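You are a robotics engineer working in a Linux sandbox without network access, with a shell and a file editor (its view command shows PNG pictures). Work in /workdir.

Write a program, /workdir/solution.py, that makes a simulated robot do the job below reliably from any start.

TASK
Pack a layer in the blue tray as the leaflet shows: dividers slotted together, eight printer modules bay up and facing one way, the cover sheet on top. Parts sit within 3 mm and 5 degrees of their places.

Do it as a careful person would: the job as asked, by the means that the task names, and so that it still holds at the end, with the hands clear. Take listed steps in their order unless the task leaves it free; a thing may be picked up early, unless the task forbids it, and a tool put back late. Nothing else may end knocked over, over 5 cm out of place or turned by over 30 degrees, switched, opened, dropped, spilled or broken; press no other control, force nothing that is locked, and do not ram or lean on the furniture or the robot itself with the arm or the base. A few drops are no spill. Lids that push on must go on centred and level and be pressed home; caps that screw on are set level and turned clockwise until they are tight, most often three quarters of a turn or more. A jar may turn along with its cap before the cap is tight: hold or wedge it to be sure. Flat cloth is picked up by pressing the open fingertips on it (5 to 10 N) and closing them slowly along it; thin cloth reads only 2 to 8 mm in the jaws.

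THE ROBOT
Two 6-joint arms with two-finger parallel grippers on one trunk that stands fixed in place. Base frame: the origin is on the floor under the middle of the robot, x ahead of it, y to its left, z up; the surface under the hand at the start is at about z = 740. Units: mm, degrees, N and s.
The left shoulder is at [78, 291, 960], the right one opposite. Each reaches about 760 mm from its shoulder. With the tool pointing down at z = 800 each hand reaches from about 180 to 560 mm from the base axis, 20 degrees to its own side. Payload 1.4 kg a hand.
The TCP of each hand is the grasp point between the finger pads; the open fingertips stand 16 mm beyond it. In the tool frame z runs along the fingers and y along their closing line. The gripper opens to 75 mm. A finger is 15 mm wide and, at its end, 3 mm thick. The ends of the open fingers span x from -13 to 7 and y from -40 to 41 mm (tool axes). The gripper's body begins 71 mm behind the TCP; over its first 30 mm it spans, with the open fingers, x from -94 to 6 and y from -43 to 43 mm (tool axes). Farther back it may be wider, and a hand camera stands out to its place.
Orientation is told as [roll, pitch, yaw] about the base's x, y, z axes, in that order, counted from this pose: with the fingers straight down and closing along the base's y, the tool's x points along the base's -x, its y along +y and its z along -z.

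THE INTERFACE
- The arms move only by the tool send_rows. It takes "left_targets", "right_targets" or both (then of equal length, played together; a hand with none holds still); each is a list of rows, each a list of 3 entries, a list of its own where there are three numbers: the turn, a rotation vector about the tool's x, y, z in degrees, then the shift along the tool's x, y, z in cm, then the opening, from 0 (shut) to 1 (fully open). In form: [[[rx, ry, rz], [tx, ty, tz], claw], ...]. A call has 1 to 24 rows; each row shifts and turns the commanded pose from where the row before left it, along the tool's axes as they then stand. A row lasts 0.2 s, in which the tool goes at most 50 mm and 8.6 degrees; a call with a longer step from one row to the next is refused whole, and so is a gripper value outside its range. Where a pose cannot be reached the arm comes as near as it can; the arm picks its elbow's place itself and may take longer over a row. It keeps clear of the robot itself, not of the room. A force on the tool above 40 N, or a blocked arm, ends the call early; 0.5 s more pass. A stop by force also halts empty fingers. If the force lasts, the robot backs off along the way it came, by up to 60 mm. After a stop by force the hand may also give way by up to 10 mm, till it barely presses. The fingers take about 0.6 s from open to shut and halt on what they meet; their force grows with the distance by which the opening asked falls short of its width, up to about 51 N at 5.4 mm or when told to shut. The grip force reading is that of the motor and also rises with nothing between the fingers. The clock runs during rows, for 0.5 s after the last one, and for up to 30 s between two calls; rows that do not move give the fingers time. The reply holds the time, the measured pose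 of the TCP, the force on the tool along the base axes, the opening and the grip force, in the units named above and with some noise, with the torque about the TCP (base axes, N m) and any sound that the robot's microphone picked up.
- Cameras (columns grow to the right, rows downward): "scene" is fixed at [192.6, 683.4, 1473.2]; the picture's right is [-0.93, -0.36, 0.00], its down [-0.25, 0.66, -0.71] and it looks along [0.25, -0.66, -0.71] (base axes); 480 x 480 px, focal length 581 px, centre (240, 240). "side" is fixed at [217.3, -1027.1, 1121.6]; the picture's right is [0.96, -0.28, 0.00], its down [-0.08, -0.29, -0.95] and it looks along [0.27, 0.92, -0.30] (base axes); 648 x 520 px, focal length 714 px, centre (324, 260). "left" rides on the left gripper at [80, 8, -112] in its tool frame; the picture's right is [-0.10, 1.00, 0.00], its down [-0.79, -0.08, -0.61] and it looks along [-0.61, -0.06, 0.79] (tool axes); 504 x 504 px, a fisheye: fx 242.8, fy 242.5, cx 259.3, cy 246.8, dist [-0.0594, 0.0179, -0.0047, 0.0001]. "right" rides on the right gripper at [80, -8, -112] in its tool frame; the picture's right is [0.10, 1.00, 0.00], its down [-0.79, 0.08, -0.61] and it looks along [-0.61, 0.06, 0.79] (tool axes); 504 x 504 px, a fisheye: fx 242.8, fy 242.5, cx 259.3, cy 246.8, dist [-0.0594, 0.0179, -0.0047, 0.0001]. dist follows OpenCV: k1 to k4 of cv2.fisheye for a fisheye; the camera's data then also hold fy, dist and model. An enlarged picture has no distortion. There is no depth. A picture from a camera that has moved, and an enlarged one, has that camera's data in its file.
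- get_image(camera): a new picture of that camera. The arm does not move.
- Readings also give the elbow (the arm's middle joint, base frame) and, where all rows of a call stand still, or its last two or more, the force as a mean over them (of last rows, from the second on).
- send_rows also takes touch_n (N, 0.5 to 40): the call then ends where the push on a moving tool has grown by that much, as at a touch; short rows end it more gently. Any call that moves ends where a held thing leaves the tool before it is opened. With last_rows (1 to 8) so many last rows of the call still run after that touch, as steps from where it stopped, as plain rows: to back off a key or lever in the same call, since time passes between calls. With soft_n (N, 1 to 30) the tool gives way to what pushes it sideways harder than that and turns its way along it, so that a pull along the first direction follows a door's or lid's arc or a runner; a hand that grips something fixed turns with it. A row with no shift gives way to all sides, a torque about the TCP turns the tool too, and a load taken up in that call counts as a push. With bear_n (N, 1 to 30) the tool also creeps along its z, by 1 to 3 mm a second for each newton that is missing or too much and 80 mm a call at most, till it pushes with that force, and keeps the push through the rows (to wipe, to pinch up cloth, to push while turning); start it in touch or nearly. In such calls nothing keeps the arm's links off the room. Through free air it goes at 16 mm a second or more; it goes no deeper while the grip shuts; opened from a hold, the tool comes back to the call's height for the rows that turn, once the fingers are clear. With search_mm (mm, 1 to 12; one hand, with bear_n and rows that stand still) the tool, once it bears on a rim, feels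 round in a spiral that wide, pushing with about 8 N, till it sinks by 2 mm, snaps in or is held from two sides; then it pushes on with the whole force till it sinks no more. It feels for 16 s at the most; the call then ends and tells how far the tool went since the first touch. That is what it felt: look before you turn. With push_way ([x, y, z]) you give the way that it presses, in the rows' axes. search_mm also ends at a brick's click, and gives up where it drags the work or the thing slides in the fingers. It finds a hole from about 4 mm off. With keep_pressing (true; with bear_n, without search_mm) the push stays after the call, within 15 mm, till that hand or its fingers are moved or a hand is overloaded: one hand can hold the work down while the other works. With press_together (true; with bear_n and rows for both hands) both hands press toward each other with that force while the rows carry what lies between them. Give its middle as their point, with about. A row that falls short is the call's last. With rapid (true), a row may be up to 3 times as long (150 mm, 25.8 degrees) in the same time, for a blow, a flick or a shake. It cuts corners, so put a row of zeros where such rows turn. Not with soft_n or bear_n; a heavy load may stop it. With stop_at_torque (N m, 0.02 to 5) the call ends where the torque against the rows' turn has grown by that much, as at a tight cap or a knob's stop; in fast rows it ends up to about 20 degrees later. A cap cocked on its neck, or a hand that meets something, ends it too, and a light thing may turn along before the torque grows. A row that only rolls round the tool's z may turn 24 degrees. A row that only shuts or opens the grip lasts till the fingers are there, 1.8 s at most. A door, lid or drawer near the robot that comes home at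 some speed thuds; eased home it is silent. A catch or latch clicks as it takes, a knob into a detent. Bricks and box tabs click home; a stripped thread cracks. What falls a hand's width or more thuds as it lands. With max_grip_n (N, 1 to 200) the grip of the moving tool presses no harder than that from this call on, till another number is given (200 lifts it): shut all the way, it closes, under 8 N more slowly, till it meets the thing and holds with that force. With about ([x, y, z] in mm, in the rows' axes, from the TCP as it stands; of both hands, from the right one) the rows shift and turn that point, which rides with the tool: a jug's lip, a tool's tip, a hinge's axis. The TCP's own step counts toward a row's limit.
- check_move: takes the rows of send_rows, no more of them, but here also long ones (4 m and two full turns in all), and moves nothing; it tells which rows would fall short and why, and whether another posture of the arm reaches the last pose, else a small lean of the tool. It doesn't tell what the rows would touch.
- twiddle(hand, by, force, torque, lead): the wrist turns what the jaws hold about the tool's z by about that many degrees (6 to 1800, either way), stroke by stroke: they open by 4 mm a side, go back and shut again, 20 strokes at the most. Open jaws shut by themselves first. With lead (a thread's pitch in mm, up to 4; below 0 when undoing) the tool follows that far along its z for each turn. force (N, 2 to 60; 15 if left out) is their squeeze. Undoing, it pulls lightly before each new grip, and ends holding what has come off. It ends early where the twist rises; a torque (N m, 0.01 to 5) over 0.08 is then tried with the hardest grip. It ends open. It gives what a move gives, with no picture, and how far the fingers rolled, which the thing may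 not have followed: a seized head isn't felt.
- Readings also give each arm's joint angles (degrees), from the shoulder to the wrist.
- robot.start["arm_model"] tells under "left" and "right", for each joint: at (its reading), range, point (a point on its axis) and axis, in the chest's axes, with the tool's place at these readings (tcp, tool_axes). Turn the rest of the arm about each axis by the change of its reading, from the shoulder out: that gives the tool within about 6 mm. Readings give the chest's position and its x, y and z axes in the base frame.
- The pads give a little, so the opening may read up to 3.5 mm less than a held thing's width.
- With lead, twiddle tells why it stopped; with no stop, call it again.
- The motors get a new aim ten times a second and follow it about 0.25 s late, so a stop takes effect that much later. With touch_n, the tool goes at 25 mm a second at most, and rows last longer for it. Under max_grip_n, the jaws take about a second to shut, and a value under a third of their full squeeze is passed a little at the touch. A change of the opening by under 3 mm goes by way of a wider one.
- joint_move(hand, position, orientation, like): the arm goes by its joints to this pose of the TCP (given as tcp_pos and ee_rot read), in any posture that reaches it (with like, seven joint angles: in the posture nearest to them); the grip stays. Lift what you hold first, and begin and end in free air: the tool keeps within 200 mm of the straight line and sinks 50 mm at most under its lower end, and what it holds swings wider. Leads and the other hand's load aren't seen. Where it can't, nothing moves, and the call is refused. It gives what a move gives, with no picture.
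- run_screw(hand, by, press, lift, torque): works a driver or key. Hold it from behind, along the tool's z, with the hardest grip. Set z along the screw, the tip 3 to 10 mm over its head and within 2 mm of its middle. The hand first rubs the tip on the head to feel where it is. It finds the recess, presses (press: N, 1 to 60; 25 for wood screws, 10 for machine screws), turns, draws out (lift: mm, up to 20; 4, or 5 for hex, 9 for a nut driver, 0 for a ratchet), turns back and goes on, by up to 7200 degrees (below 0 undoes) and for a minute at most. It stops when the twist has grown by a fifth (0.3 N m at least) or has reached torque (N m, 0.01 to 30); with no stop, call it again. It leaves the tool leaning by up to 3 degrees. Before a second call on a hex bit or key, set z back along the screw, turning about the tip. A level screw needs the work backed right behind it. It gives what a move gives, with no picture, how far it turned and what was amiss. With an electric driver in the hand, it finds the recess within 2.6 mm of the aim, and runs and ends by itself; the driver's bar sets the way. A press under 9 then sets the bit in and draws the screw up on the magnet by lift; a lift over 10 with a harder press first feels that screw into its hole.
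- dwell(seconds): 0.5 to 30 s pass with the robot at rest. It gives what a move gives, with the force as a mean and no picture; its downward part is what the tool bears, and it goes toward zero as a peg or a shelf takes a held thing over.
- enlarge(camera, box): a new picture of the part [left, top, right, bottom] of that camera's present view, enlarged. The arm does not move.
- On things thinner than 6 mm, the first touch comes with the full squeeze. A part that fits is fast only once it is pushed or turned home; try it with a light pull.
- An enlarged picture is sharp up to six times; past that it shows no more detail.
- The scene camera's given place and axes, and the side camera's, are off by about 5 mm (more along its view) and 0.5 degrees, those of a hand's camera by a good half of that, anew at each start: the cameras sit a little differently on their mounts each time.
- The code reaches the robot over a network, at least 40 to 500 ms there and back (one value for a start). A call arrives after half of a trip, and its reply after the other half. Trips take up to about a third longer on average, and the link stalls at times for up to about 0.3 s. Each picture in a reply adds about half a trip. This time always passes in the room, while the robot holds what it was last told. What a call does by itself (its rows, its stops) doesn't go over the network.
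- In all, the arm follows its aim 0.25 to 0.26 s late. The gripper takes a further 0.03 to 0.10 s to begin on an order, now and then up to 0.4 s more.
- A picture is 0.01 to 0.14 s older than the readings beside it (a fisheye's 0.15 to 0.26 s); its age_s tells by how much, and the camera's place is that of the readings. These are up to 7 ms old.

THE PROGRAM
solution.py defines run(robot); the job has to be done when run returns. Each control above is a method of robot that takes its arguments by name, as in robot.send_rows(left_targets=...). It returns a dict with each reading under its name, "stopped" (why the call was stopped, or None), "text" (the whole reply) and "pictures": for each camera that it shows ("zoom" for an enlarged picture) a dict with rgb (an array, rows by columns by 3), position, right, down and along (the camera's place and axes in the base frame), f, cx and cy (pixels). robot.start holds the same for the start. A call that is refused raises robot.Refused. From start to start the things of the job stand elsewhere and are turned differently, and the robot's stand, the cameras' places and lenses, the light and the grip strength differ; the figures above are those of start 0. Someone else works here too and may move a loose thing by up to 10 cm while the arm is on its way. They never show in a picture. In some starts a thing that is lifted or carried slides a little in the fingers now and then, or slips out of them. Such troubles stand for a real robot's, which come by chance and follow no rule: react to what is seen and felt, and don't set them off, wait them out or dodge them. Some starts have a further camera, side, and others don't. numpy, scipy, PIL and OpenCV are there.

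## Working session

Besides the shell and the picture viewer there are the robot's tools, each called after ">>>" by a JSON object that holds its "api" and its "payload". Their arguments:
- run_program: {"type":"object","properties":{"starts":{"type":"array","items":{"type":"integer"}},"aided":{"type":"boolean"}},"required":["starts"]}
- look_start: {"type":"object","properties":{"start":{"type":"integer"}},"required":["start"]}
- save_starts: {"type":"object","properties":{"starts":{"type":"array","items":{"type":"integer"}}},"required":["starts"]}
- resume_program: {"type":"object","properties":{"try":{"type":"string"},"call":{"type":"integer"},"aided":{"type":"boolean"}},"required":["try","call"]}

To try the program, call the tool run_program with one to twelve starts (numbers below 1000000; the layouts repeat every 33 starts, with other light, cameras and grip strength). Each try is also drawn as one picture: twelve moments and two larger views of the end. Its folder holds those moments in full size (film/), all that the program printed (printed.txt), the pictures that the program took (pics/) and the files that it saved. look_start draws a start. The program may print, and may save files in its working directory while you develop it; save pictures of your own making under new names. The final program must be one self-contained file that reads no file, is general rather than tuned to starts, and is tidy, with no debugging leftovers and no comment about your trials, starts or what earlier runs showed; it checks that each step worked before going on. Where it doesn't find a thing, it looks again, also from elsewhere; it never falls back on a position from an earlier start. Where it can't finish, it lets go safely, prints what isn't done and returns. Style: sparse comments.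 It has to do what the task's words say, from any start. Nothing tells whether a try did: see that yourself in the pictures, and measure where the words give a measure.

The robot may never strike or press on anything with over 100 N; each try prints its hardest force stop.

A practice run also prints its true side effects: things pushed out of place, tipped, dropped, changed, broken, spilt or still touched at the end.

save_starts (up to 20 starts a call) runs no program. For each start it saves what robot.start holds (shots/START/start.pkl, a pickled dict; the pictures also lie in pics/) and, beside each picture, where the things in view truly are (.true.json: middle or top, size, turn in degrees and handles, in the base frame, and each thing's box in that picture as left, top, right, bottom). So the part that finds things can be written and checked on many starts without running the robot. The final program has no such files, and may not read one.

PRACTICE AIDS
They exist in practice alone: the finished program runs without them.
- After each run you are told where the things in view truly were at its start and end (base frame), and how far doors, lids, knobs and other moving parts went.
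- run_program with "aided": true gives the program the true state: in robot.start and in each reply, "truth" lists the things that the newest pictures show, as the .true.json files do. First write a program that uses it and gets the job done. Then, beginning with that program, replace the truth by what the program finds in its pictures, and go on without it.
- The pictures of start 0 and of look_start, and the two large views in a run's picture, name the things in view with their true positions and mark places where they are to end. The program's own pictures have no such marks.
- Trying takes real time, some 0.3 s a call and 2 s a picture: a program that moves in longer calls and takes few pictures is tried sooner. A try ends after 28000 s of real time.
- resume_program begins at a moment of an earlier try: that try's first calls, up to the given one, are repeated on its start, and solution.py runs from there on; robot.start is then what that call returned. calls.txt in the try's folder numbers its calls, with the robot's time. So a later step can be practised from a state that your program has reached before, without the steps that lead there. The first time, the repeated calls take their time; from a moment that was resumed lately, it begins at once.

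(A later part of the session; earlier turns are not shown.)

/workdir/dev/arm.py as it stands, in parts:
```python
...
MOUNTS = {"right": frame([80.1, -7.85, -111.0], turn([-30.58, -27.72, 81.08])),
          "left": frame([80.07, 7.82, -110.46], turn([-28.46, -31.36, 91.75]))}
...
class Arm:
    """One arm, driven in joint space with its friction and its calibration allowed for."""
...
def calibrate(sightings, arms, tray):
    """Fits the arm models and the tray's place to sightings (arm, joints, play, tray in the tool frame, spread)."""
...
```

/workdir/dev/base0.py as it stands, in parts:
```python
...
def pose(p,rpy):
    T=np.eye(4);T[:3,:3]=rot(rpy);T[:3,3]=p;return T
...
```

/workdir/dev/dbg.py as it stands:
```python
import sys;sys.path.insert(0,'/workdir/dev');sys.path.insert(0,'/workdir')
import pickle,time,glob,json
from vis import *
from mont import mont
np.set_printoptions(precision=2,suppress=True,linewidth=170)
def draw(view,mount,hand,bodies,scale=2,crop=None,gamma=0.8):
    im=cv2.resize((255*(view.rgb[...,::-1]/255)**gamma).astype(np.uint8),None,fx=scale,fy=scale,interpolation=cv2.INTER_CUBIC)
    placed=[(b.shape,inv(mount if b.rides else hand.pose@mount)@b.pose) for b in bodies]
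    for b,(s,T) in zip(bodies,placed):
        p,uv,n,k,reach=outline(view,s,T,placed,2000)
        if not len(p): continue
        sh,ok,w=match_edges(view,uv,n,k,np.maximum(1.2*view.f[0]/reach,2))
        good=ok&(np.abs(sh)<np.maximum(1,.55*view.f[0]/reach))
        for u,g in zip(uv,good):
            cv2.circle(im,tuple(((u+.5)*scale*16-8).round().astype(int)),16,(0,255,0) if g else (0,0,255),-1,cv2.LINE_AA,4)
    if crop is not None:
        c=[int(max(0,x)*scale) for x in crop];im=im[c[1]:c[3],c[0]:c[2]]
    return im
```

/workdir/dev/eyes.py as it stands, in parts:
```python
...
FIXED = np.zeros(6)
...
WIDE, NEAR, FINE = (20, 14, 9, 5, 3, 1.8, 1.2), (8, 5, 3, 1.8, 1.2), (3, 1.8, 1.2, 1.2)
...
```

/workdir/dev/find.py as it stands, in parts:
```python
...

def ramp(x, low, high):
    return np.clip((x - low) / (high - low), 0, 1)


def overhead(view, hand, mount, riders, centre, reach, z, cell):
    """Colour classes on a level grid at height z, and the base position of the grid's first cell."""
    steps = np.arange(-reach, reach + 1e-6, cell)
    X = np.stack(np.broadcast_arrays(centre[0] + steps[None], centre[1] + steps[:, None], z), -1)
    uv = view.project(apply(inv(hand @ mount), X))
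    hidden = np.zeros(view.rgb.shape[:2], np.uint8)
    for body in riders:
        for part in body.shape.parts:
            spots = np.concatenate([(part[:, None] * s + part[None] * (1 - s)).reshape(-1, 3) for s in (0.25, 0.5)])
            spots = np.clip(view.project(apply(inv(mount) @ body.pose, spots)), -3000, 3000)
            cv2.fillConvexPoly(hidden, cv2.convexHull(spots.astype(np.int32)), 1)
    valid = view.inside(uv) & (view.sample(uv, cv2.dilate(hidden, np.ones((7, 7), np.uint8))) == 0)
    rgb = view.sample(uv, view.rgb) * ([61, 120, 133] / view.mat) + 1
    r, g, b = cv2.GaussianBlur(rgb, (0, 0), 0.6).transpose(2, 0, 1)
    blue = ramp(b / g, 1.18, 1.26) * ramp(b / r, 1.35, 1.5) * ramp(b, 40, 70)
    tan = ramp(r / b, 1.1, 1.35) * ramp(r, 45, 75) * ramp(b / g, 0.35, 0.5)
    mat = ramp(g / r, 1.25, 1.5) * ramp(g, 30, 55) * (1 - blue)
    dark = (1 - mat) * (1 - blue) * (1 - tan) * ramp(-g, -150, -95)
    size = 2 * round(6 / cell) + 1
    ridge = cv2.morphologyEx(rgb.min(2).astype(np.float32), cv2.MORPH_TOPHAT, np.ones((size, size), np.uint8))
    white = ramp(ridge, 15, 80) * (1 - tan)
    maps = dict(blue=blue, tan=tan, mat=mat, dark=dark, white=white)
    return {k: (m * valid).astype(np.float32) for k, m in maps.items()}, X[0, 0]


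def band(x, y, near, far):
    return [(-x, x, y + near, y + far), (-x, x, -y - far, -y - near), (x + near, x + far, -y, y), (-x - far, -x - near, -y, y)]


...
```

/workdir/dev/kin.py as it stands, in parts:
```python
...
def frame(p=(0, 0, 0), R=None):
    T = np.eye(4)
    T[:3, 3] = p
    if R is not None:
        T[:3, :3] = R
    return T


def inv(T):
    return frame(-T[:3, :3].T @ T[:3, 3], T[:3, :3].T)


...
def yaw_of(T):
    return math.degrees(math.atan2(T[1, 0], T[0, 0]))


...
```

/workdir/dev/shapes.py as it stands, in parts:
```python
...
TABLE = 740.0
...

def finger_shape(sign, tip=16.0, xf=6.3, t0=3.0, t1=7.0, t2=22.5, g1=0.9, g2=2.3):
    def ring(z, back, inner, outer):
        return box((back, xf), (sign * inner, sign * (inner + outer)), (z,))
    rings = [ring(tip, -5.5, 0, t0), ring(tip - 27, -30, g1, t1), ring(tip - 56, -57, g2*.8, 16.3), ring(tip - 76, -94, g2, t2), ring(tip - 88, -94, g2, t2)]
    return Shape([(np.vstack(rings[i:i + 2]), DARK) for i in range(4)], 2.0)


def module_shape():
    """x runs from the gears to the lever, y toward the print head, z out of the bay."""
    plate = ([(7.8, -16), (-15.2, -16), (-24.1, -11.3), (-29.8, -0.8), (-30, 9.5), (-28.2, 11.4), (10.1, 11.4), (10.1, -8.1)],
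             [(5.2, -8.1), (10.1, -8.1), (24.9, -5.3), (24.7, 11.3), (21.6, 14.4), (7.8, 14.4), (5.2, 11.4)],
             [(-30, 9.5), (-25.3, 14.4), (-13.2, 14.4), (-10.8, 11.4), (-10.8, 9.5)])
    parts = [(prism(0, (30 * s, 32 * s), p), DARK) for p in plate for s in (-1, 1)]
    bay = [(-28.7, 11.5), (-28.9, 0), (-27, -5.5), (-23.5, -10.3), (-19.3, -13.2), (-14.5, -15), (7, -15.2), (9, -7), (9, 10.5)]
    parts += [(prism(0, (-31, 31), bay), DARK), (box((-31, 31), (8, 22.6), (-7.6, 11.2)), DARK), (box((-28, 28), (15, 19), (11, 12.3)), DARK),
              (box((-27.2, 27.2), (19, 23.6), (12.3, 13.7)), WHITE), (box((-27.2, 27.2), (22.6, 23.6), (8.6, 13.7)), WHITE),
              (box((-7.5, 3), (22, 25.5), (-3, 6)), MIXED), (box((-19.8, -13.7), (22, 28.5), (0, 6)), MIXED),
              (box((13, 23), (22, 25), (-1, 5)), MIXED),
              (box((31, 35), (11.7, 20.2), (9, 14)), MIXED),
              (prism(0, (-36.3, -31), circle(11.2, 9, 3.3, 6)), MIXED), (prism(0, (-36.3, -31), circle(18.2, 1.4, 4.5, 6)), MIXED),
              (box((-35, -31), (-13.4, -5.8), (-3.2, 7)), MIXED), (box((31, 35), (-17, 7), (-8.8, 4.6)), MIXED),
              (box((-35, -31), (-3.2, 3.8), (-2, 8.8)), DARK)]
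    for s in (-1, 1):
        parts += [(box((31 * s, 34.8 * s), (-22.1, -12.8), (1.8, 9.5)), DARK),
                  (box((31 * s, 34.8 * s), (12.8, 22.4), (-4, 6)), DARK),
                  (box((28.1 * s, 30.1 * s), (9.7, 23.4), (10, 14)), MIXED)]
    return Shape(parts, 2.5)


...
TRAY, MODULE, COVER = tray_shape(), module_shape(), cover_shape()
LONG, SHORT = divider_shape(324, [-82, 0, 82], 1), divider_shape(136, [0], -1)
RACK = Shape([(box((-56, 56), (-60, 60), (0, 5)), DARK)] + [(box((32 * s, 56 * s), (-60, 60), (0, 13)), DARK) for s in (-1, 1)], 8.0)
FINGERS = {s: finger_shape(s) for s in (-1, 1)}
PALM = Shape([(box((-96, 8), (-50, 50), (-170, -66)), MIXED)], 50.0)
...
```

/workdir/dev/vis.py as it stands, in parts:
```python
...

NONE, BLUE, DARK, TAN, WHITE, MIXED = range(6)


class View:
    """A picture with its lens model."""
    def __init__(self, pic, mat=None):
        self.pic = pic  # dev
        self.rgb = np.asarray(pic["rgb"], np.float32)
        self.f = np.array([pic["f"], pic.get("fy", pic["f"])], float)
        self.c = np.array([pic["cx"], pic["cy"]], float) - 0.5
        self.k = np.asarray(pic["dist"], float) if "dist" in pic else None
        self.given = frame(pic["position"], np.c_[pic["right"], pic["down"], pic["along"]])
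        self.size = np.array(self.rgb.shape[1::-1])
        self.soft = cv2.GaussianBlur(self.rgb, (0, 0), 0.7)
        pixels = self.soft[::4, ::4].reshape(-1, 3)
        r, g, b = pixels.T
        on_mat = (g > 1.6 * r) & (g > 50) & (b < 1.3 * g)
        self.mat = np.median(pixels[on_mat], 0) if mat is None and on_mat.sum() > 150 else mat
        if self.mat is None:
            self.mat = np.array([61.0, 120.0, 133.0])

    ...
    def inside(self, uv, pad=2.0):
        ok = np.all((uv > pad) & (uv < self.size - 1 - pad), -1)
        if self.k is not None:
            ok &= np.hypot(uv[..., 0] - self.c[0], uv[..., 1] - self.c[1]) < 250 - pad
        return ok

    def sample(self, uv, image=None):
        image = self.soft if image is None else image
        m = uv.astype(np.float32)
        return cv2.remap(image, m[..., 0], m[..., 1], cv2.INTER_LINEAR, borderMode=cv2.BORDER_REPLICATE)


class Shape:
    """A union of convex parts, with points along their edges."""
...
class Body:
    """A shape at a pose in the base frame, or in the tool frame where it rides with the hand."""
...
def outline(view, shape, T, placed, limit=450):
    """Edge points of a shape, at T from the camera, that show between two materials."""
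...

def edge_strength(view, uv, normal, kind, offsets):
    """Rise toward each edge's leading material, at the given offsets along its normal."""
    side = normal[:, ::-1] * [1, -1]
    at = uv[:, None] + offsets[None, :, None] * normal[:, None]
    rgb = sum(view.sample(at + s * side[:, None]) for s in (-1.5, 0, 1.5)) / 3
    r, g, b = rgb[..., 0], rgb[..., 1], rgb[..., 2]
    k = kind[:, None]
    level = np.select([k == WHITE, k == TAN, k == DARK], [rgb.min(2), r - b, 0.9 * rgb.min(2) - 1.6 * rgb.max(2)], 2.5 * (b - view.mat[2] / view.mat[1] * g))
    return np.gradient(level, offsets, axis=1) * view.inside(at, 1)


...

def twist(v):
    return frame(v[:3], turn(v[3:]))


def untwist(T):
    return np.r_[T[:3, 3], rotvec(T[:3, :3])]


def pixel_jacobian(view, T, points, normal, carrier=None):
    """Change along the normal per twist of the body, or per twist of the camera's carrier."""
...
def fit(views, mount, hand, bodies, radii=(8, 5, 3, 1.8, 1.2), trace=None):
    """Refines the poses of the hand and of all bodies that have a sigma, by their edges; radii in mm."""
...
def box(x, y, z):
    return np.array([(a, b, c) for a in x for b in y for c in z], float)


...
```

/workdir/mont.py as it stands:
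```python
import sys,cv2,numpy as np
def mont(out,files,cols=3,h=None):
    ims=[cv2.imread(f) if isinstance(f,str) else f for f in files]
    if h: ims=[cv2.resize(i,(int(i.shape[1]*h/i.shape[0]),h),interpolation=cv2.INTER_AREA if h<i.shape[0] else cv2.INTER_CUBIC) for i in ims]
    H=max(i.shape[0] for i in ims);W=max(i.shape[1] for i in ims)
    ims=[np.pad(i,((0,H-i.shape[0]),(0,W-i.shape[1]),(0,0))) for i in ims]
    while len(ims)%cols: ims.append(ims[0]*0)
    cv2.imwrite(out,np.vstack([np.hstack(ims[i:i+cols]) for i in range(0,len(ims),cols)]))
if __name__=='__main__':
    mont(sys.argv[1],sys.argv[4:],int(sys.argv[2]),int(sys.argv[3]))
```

>>> {"api": "run_program", "payload": {"starts": [0,5], "aided": true}}

```text
start 0: the program crashed; ended at 166 s after 103 calls; force stops 0; side effects: none; picture: runs/010_start0/film.png
truly, at the start (base frame, mm): blue layer tray middle [477.0, -142.0, 751.0], turned 96.0 degrees; long divider middle [355.0, -94.0, 756.0], turned -85.0 degrees; short divider middle [325.0, -96.0, 756.0], turned -85.0 degrees; short divider middle [296.0, -99.0, 756.0], turned -85.0 degrees; short divider middle [266.0, -101.0, 756.0], turned -85.0 degrees; finished printer module middle [241.0, 207.0, 760.0], turned 35.0 degrees; finished printer module middle [273.0, 86.0, 760.0], turned 97.0 degrees; finished printer module middle [348.0, 255.0, 759.0], turned 116.0 degrees; finished printer module middle [451.0, 100.0, 759.0], turned -11.0 degrees; finished printer module middle [455.0, 236.0, 759.0], turned -94.0 degrees; finished printer module middle [488.0, 339.0, 756.0], turned 4.0 degrees; finished printer module middle [607.0, 341.0, 756.0], turned 75.0 degrees; finished printer module middle [733.0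, 141.0, 756.0], turned 114.0 degrees; cover sheet middle [374.0, -471.0, 776.0], turned 7.0 degrees; divider rack middle [310.0, -97.0, 746.0], turned -85.0 degrees; feed card middle [410.0, 185.0, 741.0], turned -90.0 degrees
truly, at the end (base frame, mm): blue layer tray middle [477.0, -142.0, 751.0], turned 96.0 degrees; long divider middle [355.0, -94.0, 756.0], turned -85.0 degrees; short divider middle [325.0, -96.0, 756.0], turned -85.0 degrees; short divider middle [296.0, -99.0, 756.0], turned -85.0 degrees; short divider middle [266.0, -101.0, 756.0], turned -85.0 degrees; finished printer module middle [241.0, 207.0, 760.0], turned 35.0 degrees; finished printer module middle [273.0, 86.0, 760.0], turned 97.0 degrees; finished printer module middle [348.0, 255.0, 759.0], turned 116.0 degrees; finished printer module middle [456.0, 115.0, 761.0], turned -14.0 degrees; finished printer module middle [455.0, 236.0, 759.0], turned -94.0 degrees; finished printer module middle [488.0, 339.0, 756.0], turned 4.0 degrees; finished printer module middle [607.0, 341.0, 756.0], turned 75.0 degrees; finished printer module middle [733.0, 141.0, 756.0], turned 114.0 degrees; cover sheet middle [374.0, -471.0, 776.0], turned 7.0 degrees; feed card middle [410.0, 185.0, 741.0], turned -90.0 degrees; sheet rest middle [374.0, -471.0, 757.0], turned 7.0 degrees
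tray [-3.27 -4.84] -0.7635068313201998
ends err [ 0.82 -0.57  1.67  0.25  0.22 -0.07] width 69.8 force [3.5, -3.4, -1.1] 50.9
    lifted 69.8 0.8 [ 0.04 -0.29 -0.39 -0.21 -0.03 -0.16] vs plan [ 0.27 -1.3   0.62 -0.23 -0.09 -0.33]
ears err [ 0.15  0.46 -0.59 -0.02 -0.13 -0.08] width 0.0 force [-1.2, 0.7, 1.0] 39.5
    lifted 0.0 0.45 [  0.37  -1.72  -0.66 -16.21  -3.09   0.07] vs plan [  0.89  -0.2   -0.95 -10.05  -4.11  -0.01]
sides err [ 0.13  0.35  0.25 -0.1   0.22  0.18] width 55.7 force [-1.3, 1.3, -0.4] 50.8
    lifted 55.7 0.96 [ 0.02  0.    0.02 -0.12  0.02 -0.03] vs plan [ 0.56 -0.21 -1.62  0.07 -0.53  0.03]
sides the left arm was stopped: stopped in row 1 (left hand): the held thing left the tool; the commanded pose is now the measured one
Traceback (most recent call last):
  File "solution.py", line 916, in run
    a.swing(a.joints(lifted(b.pose@G,70)))
    ~~~~~~~^^^^^^^^^^^^^^^^^^^^^^^^^^^^^^^
  File "solution.py", line 640, in swing
    n = math.ceil(max(np.abs(q - self.q).max() / 7, 1e-6))
                             ~~^~~~~~~~
TypeError: unsupported operand type(s) for -: 'NoneType' and 'float'

start 5: the program ran to its end; ended at 267 s after 200 calls; force stops 0; side effects: none; picture: runs/010_start5/film.png
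truly, at the start (base frame, mm): blue layer tray middle [531.0, -193.0, 751.0], turned 92.0 degrees; long divider middle [402.0, -166.0, 756.0], turned -82.0 degrees; short divider middle [373.0, -170.0, 756.0], turned -82.0 degrees; short divider middle [343.0, -175.0, 756.0], turned -82.0 degrees; short divider middle [313.0, -179.0, 756.0], turned -82.0 degrees; finished printer module middle [351.0, 267.0, 759.0], turned -89.0 degrees; finished printer module middle [538.0, 52.0, 756.0], turned 105.0 degrees; finished printer module middle [429.0, 316.0, 760.0], turned 78.0 degrees; finished printer module middle [362.0, 165.0, 759.0], turned 24.0 degrees; finished printer module middle [527.0, 282.0, 759.0], turned -89.0 degrees; finished printer module middle [535.0, 180.0, 759.0], turned -86.0 degrees; finished printer module middle [632.0, 342.0, 758.0], turned -19.0 degrees; finished printer module middle [649.0, 189.0, 758.0], turned 14.0 degrees; cover sheet middle [447.0, -440.0, 776.0], turned -6.0 degrees; divider rack middle [358.0, -172.0, 746.0], turned -82.0 degrees; feed card middle [486.0, 227.0, 741.0], turned -85.0 degrees
truly, at the end (base frame, mm): blue layer tray middle [531.0, -193.0, 751.0], turned 92.0 degrees; long divider middle [402.0, -166.0, 756.0], turned -82.0 degrees; short divider middle [373.0, -170.0, 756.0], turned -82.0 degrees; short divider middle [343.0, -175.0, 756.0], turned -82.0 degrees; short divider middle [313.0, -179.0, 756.0], turned -82.0 degrees; finished printer module middle [351.0, 267.0, 759.0], turned -89.0 degrees; finished printer module middle [538.0, 52.0, 756.0], turned 105.0 degrees; finished printer module middle [429.0, 316.0, 760.0], turned 78.0 degrees; finished printer module middle [368.0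, 153.0, 759.0], turned 13.0 degrees; finished printer module middle [527.0, 282.0, 759.0], turned -89.0 degrees; finished printer module middle [535.0, 180.0, 759.0], turned -86.0 degrees; finished printer module middle [632.0, 342.0, 758.0], turned -19.0 degrees; finished printer module middle [649.0, 188.0, 758.0], turned 13.0 degrees; cover sheet middle [447.0, -440.0, 776.0], turned -6.0 degrees; feed card middle [486.0, 227.0, 741.0], turned -85.0 degrees; sheet rest middle [447.0, -440.0, 757.0], turned -6.0 degrees
tray [-3.01  0.08] -0.2705049359117879
ends err [ 0.69  0.97  0.91  0.05  0.   -0.06] width 69.8 force [3.4, -2.1, -1.2] 56.9
    lifted 69.8 0.82 [ 0.05 -0.13 -0.26 -0.01  0.02 -0.1 ] vs plan [ 0.18 -0.39  0.4  -0.14  0.47 -0.05]
ears err [ 0.65 -1.19  0.54  0.33  0.07  0.05] width 69.8 force [-2.9, 1.8, -0.1] 56.8
    lifted 69.8 0.87 [-0.05 -0.13 -0.19 -0.22  0.74 -0.33] vs plan [ 0.22 -1.42 -0.84  0.16  0.47 -0.3 ]
sides err [ 2.02  1.47  0.98 -0.08  0.24 -0.08] width 56.3 force [-4.4, 0.3, -0.2] 56.4
    lifted 56.3 1.0 [ 0.07 -0.02 -0.09 -0.15 -0.03  0.01] vs plan [ 0.5  -0.1   0.11  0.4  -0.09 -0.33]
sidesdeep err [ 0.23  0.18 -0.1   0.07  0.05 -0.11] width 56.6 force [1.3, -0.1, -0.5] 56.8
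    lifted 56.6 1.0 [ 0.07 -0.03 -0.04 -0.09 -0.03 -0.04] vs plan [ 0.    0.02 -1.14 -0.25 -0.2  -0.13]
sidesend err [ 0.11  0.38 -1.   -0.19  0.06  0.08] width 13.8 force [0.2, -0.8, -0.1] 57.4
    lifted 13.8 0.14 [ 0.43 -0.58  0.01 -0.54  1.5  -2.17] vs plan [ 2.36  0.26 -0.01 -1.46 -0.82 -4.39]
bay err [  2.76   1.41 -13.6    0.09   0.1   -0.02] width 0.0 force [-5.4, 2.3, 7.7] 43.6
plate+ err [-1.32  0.86 -1.36 -0.46 -0.09 -0.16] width 3.6 force [-0.6, -0.6, -0.3] 57.6
    lifted 3.6 0.87 [-0.03 -0.1  -0.39  0.18 -0.03 -0.04] vs plan [-1.9  -0.76 -4.8   4.29  2.   -0.31]
plate- err [-0.04  1.02  0.05 -0.12 -0.19 -0.  ] width 3.4 force [2.9, -2.1, -1.6] 57.0
    lifted 3.4 0.86 [ 0.03  0.01 -0.05  0.12 -0.08  0.01] vs plan [ 1.74 -0.49 -0.86  0.22 -0.68  0.27]
lip err [ 0.3  -0.13 -0.73 -0.13  0.12 -0.09] width 1.6 force [-0.9, 0.3, -0.2] 57.5
    lifted 1.6 0.91 [ 0.01 -0.07  0.05 -0.72 -0.1   0.01] vs plan [-0.05  0.02 -1.82 -1.65  0.29  0.3 ]
head err [ 0.47 -0.24 -0.81 -0.06  0.03 -0.13] width 13.6 force [-1.3, 0.4, -0.6] 57.1
    lifted 13.6 0.97 [ 0.1  -0.17 -0.35 -0.51 -0.53  0.1 ] vs plan [-1.26 -1.69 -1.67 -2.38 -0.95 -0.04]
```

```bash
cd /workdir; grep -v follow runs/010_start0/log.txt | cut -c1-190 | head -100; tail -12 runs/010_start0/log.txt | cut -c1-200
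```

```text
[6 6] fingers right [-2.1  -0.45  3.63  0.08  0.14 -0.  ] [0.08 0.08 0.18 0.18 0.22 0.19] [0.88, 0.91]
[7 6] look 2 tray right hand [0. 0. 0. 0. 0. 0.] 
      TRAY 1.00/249 moved [-2.94 11.92 -8.01 -2.56  0.35  0.53] sd [0.47 0.38 0.43 0.24 0.33 0.26]
[7 6]    merit 1.24
[9 11] look 3 tray right hand [0. 0. 0. 0. 0. 0.] 
      TRAY 0.83/244 moved [-8.38 13.63 -4.07  1.13 -0.21  2.12] sd [0.37 1.16 0.74 0.25 0.26 0.39]
[9 11]    merit 1.06
[11 15] look 4 tray right hand [0. 0. 0. 0. 0. 0.] 
      TRAY 0.87/218 moved [ 2.19 13.28 -4.32  1.41 -0.47  1.68] sd [0.47 1.35 0.94 0.35 0.41 0.45]
[11 15]    merit 0.95
[13 19] look 5 tray right hand [0. 0. 0. 0. 0. 0.] 
      TRAY 0.79/219 moved [ 2.44 -2.83  0.01  5.31 -0.28 -0.74] sd [0.47 1.6  1.78 0.65 0.63 0.47]
[13 19]    merit 1.09
[15 22] look 6 tray right hand [0. 0. 0. 0. 0. 0.] 
      TRAY 1.00/226 moved [-0.21  1.24  0.25 -2.92  0.79  0.91] sd [0.42 0.21 0.44 0.38 0.31 0.13]
[15 22]    merit 1.15
[17 26] look 7 tray right hand [0. 0. 0. 0. 0. 0.] 
      TRAY 0.97/244 moved [ 5.07  5.64  1.74 -3.47 -0.09  0.07] sd [0.41 0.46 0.55 0.3  0.15 0.14]
[17 26]    merit 1.24
[19 33] look 8 tray right hand [0. 0. 0. 0. 0. 0.] 
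      TRAY 1.00/219 moved [-13.05   9.53  -1.1   -2.59   0.04  -0.54] sd [0.9  0.93 0.83 0.36 0.2  0.19]
[19 33]    merit 0.99
[21 38] look 9 tray right hand [0. 0. 0. 0. 0. 0.] 
      TRAY 1.00/202 moved [ 1.4   0.48  2.71 -0.73 -0.68  0.52] sd [0.54 0.13 0.38 0.73 0.33 0.09]
[21 38]    merit 0.97
[21 38] calibrated right [ 2.43  6.77 14.31  3.75  2.49  5.81  0.54] 
 [-0.96  1.01 -2.69  1.92 -1.06 -2.4   0.    0.04  0.04  0.09  0.07  0.    0.1   0.   -0.    0.03  0.13  0.05 -0.37  0.79  0.13  0.66 -0.07 -0.01] [ 478.88 -155.97  740.  ] -87.28
[25 48] fingers left [ 1.1  -0.07  0.11  0.06  0.17 -0.14] [0.08 0.1  0.21 0.18 0.23 0.2 ] [0.89, 0.91]
[27 52] look 11 tray left hand [0. 0. 0. 0. 0. 0.] 
      TRAY 0.98/218 moved [13.98  1.26 -8.45  1.25  0.44 -0.11] sd [0.55 0.3  0.81 0.66 0.18 0.11]
[27 52]    merit 1.18
[29 55] look 12 tray left hand [0. 0. 0. 0. 0. 0.] 
      TRAY 0.99/249 moved [-0.12  3.95 -0.39 -1.42 -0.14 -0.98] sd [0.25 0.37 0.59 0.36 0.25 0.16]
[29 55]    merit 1.28
[31 59] look 13 tray left hand [0. 0. 0. 0. 0. 0.] 
      TRAY 0.69/249 moved [ -2.51 -18.04   9.57  10.16  -1.95  -3.59] sd [0.71 0.63 0.82 0.37 0.4  0.29]
[31 59]    merit 1.03
[33 63] look 14 tray left hand [0. 0. 0. 0. 0. 0.] 
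      TRAY 0.91/210 moved [-12.19   5.38  10.18   3.48  -0.23   0.68] sd [0.93 2.18 1.46 0.48 0.4  0.47]
[33 63]    merit 0.76
[35 68] look 15 tray left hand [0. 0. 0. 0. 0. 0.] 
      TRAY 1.00/228 moved [17.48  2.03 -1.29 -0.4   0.45 -0.33] sd [0.61 0.22 0.38 0.33 0.12 0.11]
[35 68]    merit 1.06
[37 72] look 16 tray left hand [0. 0. 0. 0. 0. 0.] 
      TRAY 1.00/206 moved [ 2.61  0.61  0.26  0.08 -0.02 -0.58] sd [0.39 0.18 0.64 0.62 0.15 0.08]
[37 72]    merit 1.14
[39 76] look 17 tray left hand [0. 0. 0. 0. 0. 0.] 
      TRAY 1.00/226 moved [ 0.23  0.85  2.02 -0.42  0.38 -0.78] sd [0.25 0.15 0.4  0.51 0.15 0.09]
[39 76]    merit 1.24
[39 76] calibrated left [ 2.8   5.13 12.6   3.57  5.82  5.59  0.84  0.77  3.36 20.44  7.19  0.5   0.4   1.05] 
 [ 0.35 -0.38 -0.33  0.6  -0.3   2.02  0.    0.06  0.05  0.53  0.06  0.    0.06 -0.   -0.    0.05  0.13  0.05  0.35 -1.07 -0.45  0.11 -0.    0.07] [ 473.73 -146.84  740.  ] -84.76
[41 82] found 1.36 [-4.5 -0.5] -3.5 0
[41 82] found 1.32 [-5.5  0. ] -4.0 0
[41 82] found 1.3 [-6.5 -2. ] -4.0 0
[41 82] found 1.24 [-8.5 -4. ] 0.0 0
[41 82] found 1.18 [-11.5  -3.5] -1.5 0
[41 82] found 1.18 [ 1.  -2.5] -3.5 0
[41 82] found 1.15 [-7.5  0.5] 0.5 22
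[41 82] found 0.85 [-22. 137.] 105.0 0
[41 82] found 0.82 [-49. -20.] 178.5 0
[41 82] module {'name': 'finished printer module', 'centre': [451.0, 100.0, 759.0], 'size': [71.0, 60.0, 32.0], 'yaw': -11.0, 'tilt': 0, 'foot_top_z': [743.0, 775.0]}
[60 104] look 23 ends left hand [-0.06  0.05  2.23 -0.01 -0.04 -0.  ] 
      MODULE 0.91/134 moved [-1.9   2.41  2.23  0.56 -0.02 -0.69] sd [1.07 1.07 1.42 0.48 0.63 0.31]
[60 104] vs truth [-1.9   2.41  2.23  0.56 -0.02 -0.69] drift [-0.06  0.05  2.23 -0.01 -0.04 -0.  ]
[62 106] look 24 ends left hand [ 0.01  0.01 -0.07 -0.01 -0.    0.  ] 
      MODULE 0.88/125 moved [-0.5  -0.48 -0.07  0.1   0.31  0.27] sd [1.03 1.05 1.43 0.49 0.62 0.35]
[62 106] vs truth [-2.4   1.94  2.16  0.67  0.29 -0.42] drift [-0.09  0.07  2.16 -0.02 -0.04 -0.  ]
[66 112] look 25 ends_in left hand [-0.01  0.03 -0.24 -0.   -0.   -0.  ] 
      MODULE 0.82/124 moved [-0.28  0.13 -0.53  0.19  0.19 -0.08] sd [0.96 0.99 1.68 0.51 0.65 0.38]
[68 114] look 26 ends_up left hand [0. 0. 0. 0. 0. 0.] 
      MODULE 0.80/122 moved [ 0.04 -0.29 -0.39 -0.21 -0.03 -0.16] sd [0.12 0.24 0.34 0.3  0.56 0.34]
[75 125] look 27 ears left hand [0.01 0.01 1.03 0.01 0.03 0.  ] 
      MODULE 0.90/135 moved [-0.25 -0.35  1.03 -1.02 -0.32  0.  ] sd [1.1  1.1  1.42 0.51 0.7  0.29]
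[77 128] look 28 ears left hand [ 0.02  0.01 -0.38  0.   -0.01  0.  ] 
      MODULE 0.93/135 moved [-0.29 -0.58 -0.38  0.49 -0.14  0.05] sd [1.05 1.05 1.42 0.5  0.66 0.3 ]
[81 133] look 29 ears_in left hand [-0.18 -0.09  0.23  0.01 -0.05 -0.  ] 
      MODULE 0.70/122 moved [ 0.85  1.62  0.34  5.92 -0.96  0.31] sd [0.97 0.99 1.67 0.58 0.64 0.37]
[83 135] look 30 ears_up left hand [0. 0. 0. 0. 0. 0.] 
      MODULE 0.45/118 moved [  0.37  -1.72  -0.66 -16.21  -3.09   0.07] sd [0.29 0.15 1.03 0.45 1.22 0.33]
[90 149] look 31 sides left hand [-0.08  0.09  0.63 -0.18 -0.07 -0.  ] 
      MODULE 0.88/156 moved [-3.04 -3.76  0.59 -4.    1.14 -1.14] sd [1.09 1.09 1.43 0.96 0.6  0.24]
[92 151] look 32 sides left hand [-0.01 -0.01 -0.84 -0.08 -0.    0.  ] 
      MODULE 0.97/167 moved [-0.29  0.61 -0.84 -2.1   0.06  0.01] sd [1.04 1.03 1.42 0.68 0.6  0.24]
[96 157] look 33 sides_in left hand [ 0.08  0.05 -0.34 -0.    0.01 -0.  ] 
      MODULE 0.98/151 moved [ 0.74 -0.49 -0.78  0.27 -0.5  -0.05] sd [0.96 0.96 1.67 0.67 0.55 0.24]
[98 159] look 34 sides_up left hand [0. 0. 0. 0. 0. 0.] 
      MODULE 0.96/153 moved [ 0.02  0.    0.02 -0.12  0.02 -0.03] sd [0.13 0.09 0.26 0.55 0.4  0.14]
[90 149] look 31 sides left hand [-0.08  0.09  0.63 -0.18 -0.07 -0.  ] 
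      MODULE 0.88/156 moved [-3.04 -3.76  0.59 -4.    1.14 -1.14] sd [1.09 1.09 1.43 0.96 0.6  0.24]
[91 151]    follow left n=4 err [ 0.   -0.47  0.52 -0.14  0.22 -0.07] way [ 1.  1.  1. -1. -1. -1.] bias [-0.02 -0.21  0.2  -0.05 -0.06  0.11]
[92 151] look 32 sides left hand [-0.01 -0.01 -0.84 -0.08 -0.    0.  ] 
      MODULE 0.97/167 moved [-0.29  0.61 -0.84 -2.1   0.06  0.01] sd [1.04 1.03 1.42 0.68 0.6  0.24]
[93 154]    follow left n=6 err [ 0.    0.25 -0.38  0.35  0.05 -0.18] way [ 1.  1.  1. -1. -1. -1.] bias [-0.02 -0.07  0.04 -0.01 -0.13  0.13]
[96 157] look 33 sides_in left hand [ 0.08  0.05 -0.34 -0.    0.01 -0.  ] 
      MODULE 0.98/151 moved [ 0.74 -0.49 -0.78  0.27 -0.5  -0.05] sd [0.96 0.96 1.67 0.67 0.55 0.24]
[97 159]    follow left n=5 err [-0.09  0.68 -0.45  0.07  0.07 -0.  ] way [ 0. -1. -1.  1.  0.  0.] bias [-0.02 -0.07  0.04 -0.01 -0.13  0.13]
[98 159] look 34 sides_up left hand [0. 0. 0. 0. 0. 0.] 
      MODULE 0.96/153 moved [ 0.02  0.    0.02 -0.12  0.02 -0.03] sd [0.13 0.09 0.26 0.55 0.4  0.14]
[101 164]    follow left n=6 err [ 0.1   0.47  0.01  0.04 -0.05 -0.08] way [ 0. -1. -1.  1.  0.  0.] bias [-0.02 -0.25  0.18 -0.03 -0.13  0.13]
```

```bash
cd /workdir; cat >> dev/dbg.py <<'EOF'
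import shapes as _sh
SH=dict(TRAY=_sh.TRAY,MODULE=_sh.MODULE,COVER=_sh.COVER,LONG=_sh.LONG,SHORT=_sh.SHORT,RACK=_sh.RACK,FM=_sh.FINGERS[-1],FP=_sh.FINGERS[1],PALM=_sh.PALM)
def load(run,n):
    d=pickle.load(open(glob.glob(f'/workdir/runs/{run}/looks/{n:03d}_*.pkl')[0],'rb'))
    d['views']=[View(dict(p,rgb=cv2.imdecode(p['rgb'],1)[...,::-1])) for p in d['pics']]
    return d
def bodies_of(d,k=2): return [Body(SH[b[0]],b[k],b[3],b[4]) for b in d['bodies']]
def show(run,ns,cols=3,h=504,out='m.png',scale=2,crop=None,bare=False):
    ims=[]
    for n in ns:
        d=load(run,n)
        for v in d['views']:
            im=draw(v,d['mount'],Body(None,d['hand']),[] if bare else bodies_of(d),scale,crop)
            cv2.putText(im,'%d %s'%(n,d['tag']),(8,34),0,1.1,(0,255,255),2);ims.append(im)
    mont(out,ims,cols,h)
if __name__=='__main__':
    a=[x for x in sys.argv[2:] if x.isdigit()];o=dict(x.split('=') for x in sys.argv[2:] if '=' in x)
    show(sys.argv[1],[int(x) for x in a],**{k:eval(v) for k,v in o.items()})
EOF
python dev/dbg.py 010_start0 3 4 5 8 13 14 h=400 crop=0,0,504,330 cols=2
```

```text
(no output)
```

View /workdir/m.png

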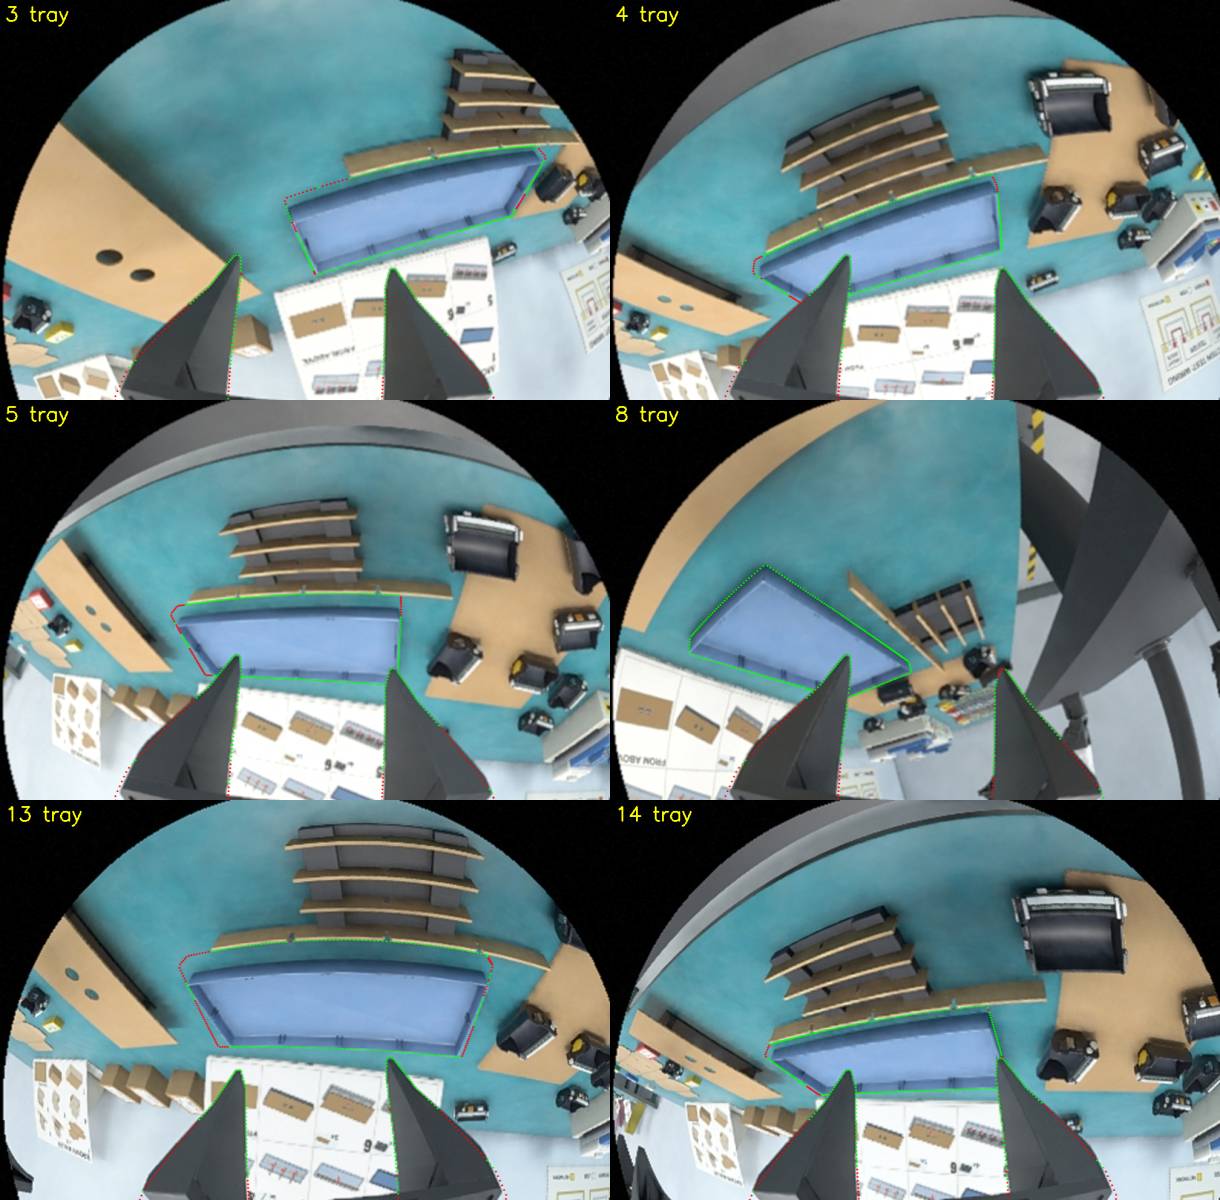

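```bash
cd /workdir; python - <<'EOF'
s=open('dev/vis.py').read()
a=s.index('def edge_strength');b=s.index('def twist')
s=s[:a]+'''def ramp(x, low, high):
    return np.clip((x - low) / (high - low), 0, 1)


def match_edges(view, uv, normal, kind, radius):
    """Offset along each normal of the best edge into the leading material, whether there is one, and its weight."""
    step = 0.5 if radius.max() < 8 else 1.0
    inward = round(2 / step)
    half = int(min(radius.max(), 60) / step) + 1
    offsets = np.arange(-half - 1, half + inward + 1) * step
    at = uv[:, None] + offsets[None, :, None] * normal[:, None]
    side = (normal[:, ::-1] * [1, -1])[:, None]
    rgb = sum(view.sample(at + s * side) for s in (-1.5, 0, 1.5)) * (MAT / view.mat / 3) + 1
    r, g, b, low, high = rgb[..., 0], rgb[..., 1], rgb[..., 2], rgb.min(2), rgb.max(2)
    which = [kind[:, None] == k for k in (WHITE, TAN, DARK)]
    level = np.select(which, [low, r - b, 0.9 * low - 1.6 * high], 2.5 * (b - 1.11 * g))
    belongs = np.select(which, [ramp(low / high, 0.6, 0.75), ramp(r / b, 0.85, 1.1), ramp(low - high, -60, -35)],
                        ramp(b / g, 1.15, 1.22))
    rise = np.gradient(level, step, axis=1) * view.inside(at, 1)
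    size = 2 * half + 1
    left, mid, right = rise[:, :size], rise[:, 1:size + 1], rise[:, 2:size + 2]
    offsets = offsets[1:size + 1]
    far = np.abs(offsets) / radius[:, None]
    merit = np.minimum(mid, 30) * belongs[:, 1 + inward:]
    merit = np.where((mid >= left) & (mid > right) & (merit > 3) & (far <= 1), merit * (1 - 0.6 * far), 0)
    n, j = np.arange(len(uv)), merit.argmax(1)
    curve = np.minimum(left[n, j] - 2 * mid[n, j] + right[n, j], -1e-6)
    shift = offsets[j] + step * np.clip(0.5 * (left[n, j] - right[n, j]) / curve, -1, 1)
    return shift, merit[n, j] > 0, np.clip(mid[n, j] / 12, 0, 1)


'''+s[b:]
s=s.replace("MIXED = range(6)\n","MIXED = range(6)\nMAT = np.array([61.0, 120.0, 133.0])\n").replace("self.mat = np.array([61.0, 120.0, 133.0])","self.mat = MAT")
open('dev/vis.py','w').write(s)
s=open('dev/find.py').read()
s=s.replace('''def ramp(x, low, high):
    return np.clip((x - low) / (high - low), 0, 1)


''','').replace("([61, 120, 133] / view.mat)","(MAT / view.mat)")
open('dev/find.py','w').write(s)
EOF
cat > dev/t.py <<'EOF'
from dbg import *
from eyes import *
class R: start=pickle.load(open('shots/0/start.pkl','rb'))
for run,tr in(('010_start0',(477,-142,-84)),('010_start5',(531,-193,-88))):
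    arms={s:Arm(R,s) for s in('left','right')};sg=[];tray=None
    for f in sorted(glob.glob(f'runs/{run}/looks/*_tray.pkl')):
        d=load(run,int(f.split('/')[-1][:3]));B=bodies_of(d,1);H=Body(None,d['hand0'],FIXED)
        fit(d['views'],d['mount'],H,B,WIDE);b=B[0]
        if tray is None: tray=Body(TRAY,level(b.pose,TABLE))
        sg.append((arms[d['side']],d['q'],d['play'],inv(H.pose)@b.pose,b.cov));print('%.2f'%b.score,end=' ')
    print();print(calibrate(sg,list(arms.values()),tray));print(tray.pose[:2,3]-tr[:2],yaw_of(tray.pose)-tr[2])
    for a in arms.values(): print(a.model[:6],a.model[7:11],a.model[12:18],a.model[18:])
EOF
python dev/t.py
```

```text
0.99 0.92 1.00 1.00 1.00 0.93 1.00 1.00 0.97 1.00 1.00 0.98 0.98 0.99 1.00 
[0.93 1.78 1.04 1.62 1.54 2.15 1.03 1.14 1.81 2.41 1.48 1.5  0.99 0.37 1.44]
[1.91 0.15] -0.32549149301294733
[ 0.74 -0.21 -0.25  0.38 -0.08  1.77] [0.04 0.06 0.74 0.23] [ 0.03 -0.   -0.    0.06  0.14  0.05] [ 1.44 -0.2  -1.05  0.01 -0.26 -0.04]
[ 0.26 -0.88  0.16 -0.61 -0.73 -0.7 ] [ 0.06  0.06  0.5  -0.09] [ 0.07 -0.    0.    0.04  0.09  0.06] [ 1.11 -0.13 -1.11  0.34 -0.66  0.05]
0.96 0.98 0.86 0.92 0.86 0.81 1.00 0.98 0.93 0.93 1.00 0.97 0.92 0.97 0.98 
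[1.27 0.78 1.83 1.53 1.69 3.09 0.79 1.72 1.45 0.97 1.61 1.4  1.27 0.82 1.06]
[-2.68 -1.96] -0.3077773814646463
[-0.47  0.4  -0.03  0.7   1.34 -4.21] [-0.    0.04  0.18 -0.01] [ 0.08  0.   -0.    0.04  0.11  0.05] [ 0.22 -0.02  0.13  0.03 -0.08  0.17]
[ 0.42  0.68 -0.81  1.4  -2.11  0.03] [-0.02  0.05  0.5  -0.4 ] [ 0.11  0.   -0.    0.05  0.07  0.04] [ 1.06  0.2  -0.87  0.03 -0.6  -0.03]
```

```bash
cd /workdir; cat > dev/refine.py <<'EOF'
from dbg import *
from eyes import *
from scipy.spatial import cKDTree
def refine(make,P,cases,iters=3,radii=(2.5,1.5,1.0),prior=2.0):
    """make(P)->dict name->Shape; cases: (views,mount,hand,[(name,Body)]); all free poses are eliminated"""
    keys=list(P)
    for it in range(iters):
        S0=make(P);Sp=[make(dict(P,**{k:P[k]+0.1})) for k in keys]
        A=np.eye(len(keys))/prior**2;rhs=np.zeros(len(keys));tot=[]
        for views,mount,hand,named in cases:
            for n,b in named:
                if n in S0: b.shape=S0[n]
            B=[b for n,b in named];tr=[];fit(views,mount,hand,B,radii,tr)
            fc=lambda b:inv(mount if b.rides else hand.pose@mount)@b.pose
            free=[b for b in [hand]+B if b.sigma is not None and b.sigma.any()]
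            Js=[];es=[];ws=[]
            for b,v,pts,uv,goal,nrm,e,reach in tr:
                if not len(pts): continue
                J=np.zeros((len(pts),len(keys)+6*len(free)));name=[n for n,x in named if x is b][0]
                if name in S0:
                    for i,S in enumerate(Sp):
                        pl=[(S.get(n,x.shape),fc(x)) for n,x in named]
                        _,u2,n2,_,_=outline(v,S[name],fc(b),pl,5000)
                        if not len(u2): continue
                        d,j=cKDTree(np.c_[u2,n2*30]).query(np.c_[uv,nrm*30])
                        sh=((u2[j]-uv)*n2[j]).sum(1)/0.1
                        J[:,i]=np.where(np.abs(sh)<2.5*v.f[0]/reach,sh,0)
                for k,f in enumerate(free):
                    sl=slice(len(keys)+6*k,len(keys)+6*k+6)
                    if f is b: J[:,sl]=pixel_jacobian(v,fc(b),pts,nrm)[1]
                    elif f is hand and not b.rides: J[:,sl]=pixel_jacobian(v,fc(b),pts,nrm,mount)[1]
                Js.append(J);es.append(e);ws.append(1/(0.3**2+e**2)/6)
            if not Js: continue
            J=np.vstack(Js);e=np.concatenate(es);w=np.concatenate(ws);tot.append(np.abs(e))
            H=(J.T*w)@J;g=J.T@(w*e);n=len(keys)
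            H[n:,n:]+=np.diag(np.concatenate([1/np.maximum(f.sigma,1e-4)**2 for f in free]))
            K=H[:n,n:]@np.linalg.inv(H[n:,n:]);A+=H[:n,:n]-K@H[n:,:n];rhs+=g[:n]-K@g[n:]
        d=np.linalg.solve(A,rhs);sd=np.sqrt(np.diag(np.linalg.inv(A)))
        for k,x in zip(keys,d): P[k]+=float(np.clip(x,-1,1))
        print('med|e| %.3f'%np.median(np.concatenate(tot)),' '.join('%s=%.2f(%.2f)'%(k,P[k],s) for k,s in zip(keys,sd)))
    return P
EOF
python - <<'EOF'
s=open('dev/shapes.py').read()
a=s.index('def finger_shape');b=s.index('def module_shape')
s=s[:a]+'''def finger_shape(sign, tip=16.0, xf=6.3, b0=-5.5, b1=-30, b2=-50, t0=3.0, t1=7.0, t2=14, g0=0, g1=0.9, g2=1.7, zk=27):
    def ring(z, back, inner, thick):
        return box((back, xf), (sign * inner, sign * (inner + thick)), (z,))
    rings = [ring(tip, b0, g0, t0), ring(tip - zk, b1, g1, t1), ring(tip - 48, b2, g2, t2), ring(tip - 76, -94, 1.5, 25), ring(tip - 88, -94, 1.5, 25)]
    return Shape([(np.vstack(rings[i:i + 2]), DARK if i < 2 else MIXED) for i in range(4)], 1.5)


'''+s[b:]
open('dev/shapes.py','w').write(s)
EOF
cat > dev/t.py <<'EOF'
from refine import *
cases=[]
for run in('010_start0','010_start5'):
    for f in sorted(glob.glob(f'runs/{run}/looks/*_f[iw]*.pkl')):
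        d=load(run,int(f.split('/')[-1][:3]));w=d['width'];print(d['tag'],d['side'],w,end='; ')
        hand=Body(None,d['mount']@inv(MOUNTS[d['side']]),(3,3,3,.3,.3,.3) if d['tag']=='fingers' else (.1,.1,.1,.01,.01,.01))
        cases.append((d['views'],MOUNTS[d['side']],hand,[(s,Body(FINGERS[s],frame([0,s*w/2,0]),FIXED)) for s in(-1,1)]))
print()
P=dict(b0=-5.5,b1=-30,b2=-50,t0=3,t1=7,t2=14,g0=0,g1=.9,g2=1.7,zk=27)
P=refine(lambda P:{s:finger_shape(s,**P) for s in(-1,1)},P,cases,4)
for c in cases: print(untwist(c[2].pose),[round(b.score,2) for _,b in c[3]])
mont('m.png',[draw(c[0][0],c[1],c[2],[b for _,b in c[3]],2,(0,130,504,480)) for c in (cases[k] for k in(0,1,4,5))],2,520)
EOF
python dev/t.py
```

```text
fingers right 75.1; fingers left 75.1; fw left 75.1; fw left 50.0; fw left 25.0; fw left 0.0; fw left 75.1; fingers right 74.9; fingers left 75.1; fw left 75.1; fw left 49.9; fw left 24.9; fw left 0.0; fw left 75.1; 
med|e| 0.483 b0=-5.63(0.15) b1=-29.64(0.31) b2=-50.14(0.48) t0=2.95(0.04) t1=6.85(0.08) t2=13.79(0.18) g0=0.00(0.02) g1=0.87(0.05) g2=2.32(0.14) zk=26.71(0.22)
med|e| 0.334 b0=-5.76(0.15) b1=-29.44(0.26) b2=-49.71(0.39) t0=2.93(0.04) t1=6.79(0.07) t2=13.96(0.11) g0=0.00(0.02) g1=0.85(0.04) g2=2.38(0.08) zk=26.61(0.18)
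med|e| 0.233 b0=-5.87(0.15) b1=-29.19(0.24) b2=-49.45(0.39) t0=2.93(0.04) t1=6.79(0.06) t2=14.05(0.09) g0=0.00(0.02) g1=0.82(0.04) g2=2.38(0.09) zk=26.58(0.16)
med|e| 0.206 b0=-5.96(0.15) b1=-28.98(0.24) b2=-49.15(0.41) t0=2.92(0.04) t1=6.81(0.06) t2=14.11(0.10) g0=0.01(0.02) g1=0.79(0.04) g2=2.34(0.09) zk=26.56(0.16)
[-2.19 -0.4   3.63  0.21  0.32  0.06] [0.97, 0.99]
[ 1.01 -0.14  0.02 -0.02  0.37 -0.26] [1.0, 0.96]
[ 1.06 -0.09  0.08  0.06  0.18 -0.14] [0.94, 0.97]
[ 1.08 -0.11  0.04  0.06  0.18 -0.13] [0.9, 0.98]
[ 1.15 -0.12  0.08  0.06  0.18 -0.14] [0.89, 1.0]
[ 1.2   0.15  0.18  0.06  0.17 -0.14] [0.15, 0.15]
[ 1.06 -0.1   0.08  0.06  0.18 -0.14] [0.93, 0.97]
[-0.16 -2.96  4.04  0.13  0.36 -0.13] [1.0, 1.0]
[-0.98  1.72 -4.12 -0.12  0.24  0.11] [0.99, 0.95]
[-0.97  1.68 -4.09 -0.09  0.17  0.07] [1.0, 0.95]
[-1.06  1.68 -4.03 -0.09  0.17  0.07] [0.99, 0.95]
[-1.    1.68 -4.08 -0.09  0.16  0.07] [0.95, 0.99]
[-0.75  1.74 -3.97 -0.08  0.16  0.07] [0.06, 0.03]
[-0.97  1.68 -4.09 -0.09  0.17  0.07] [1.0, 0.95]
```

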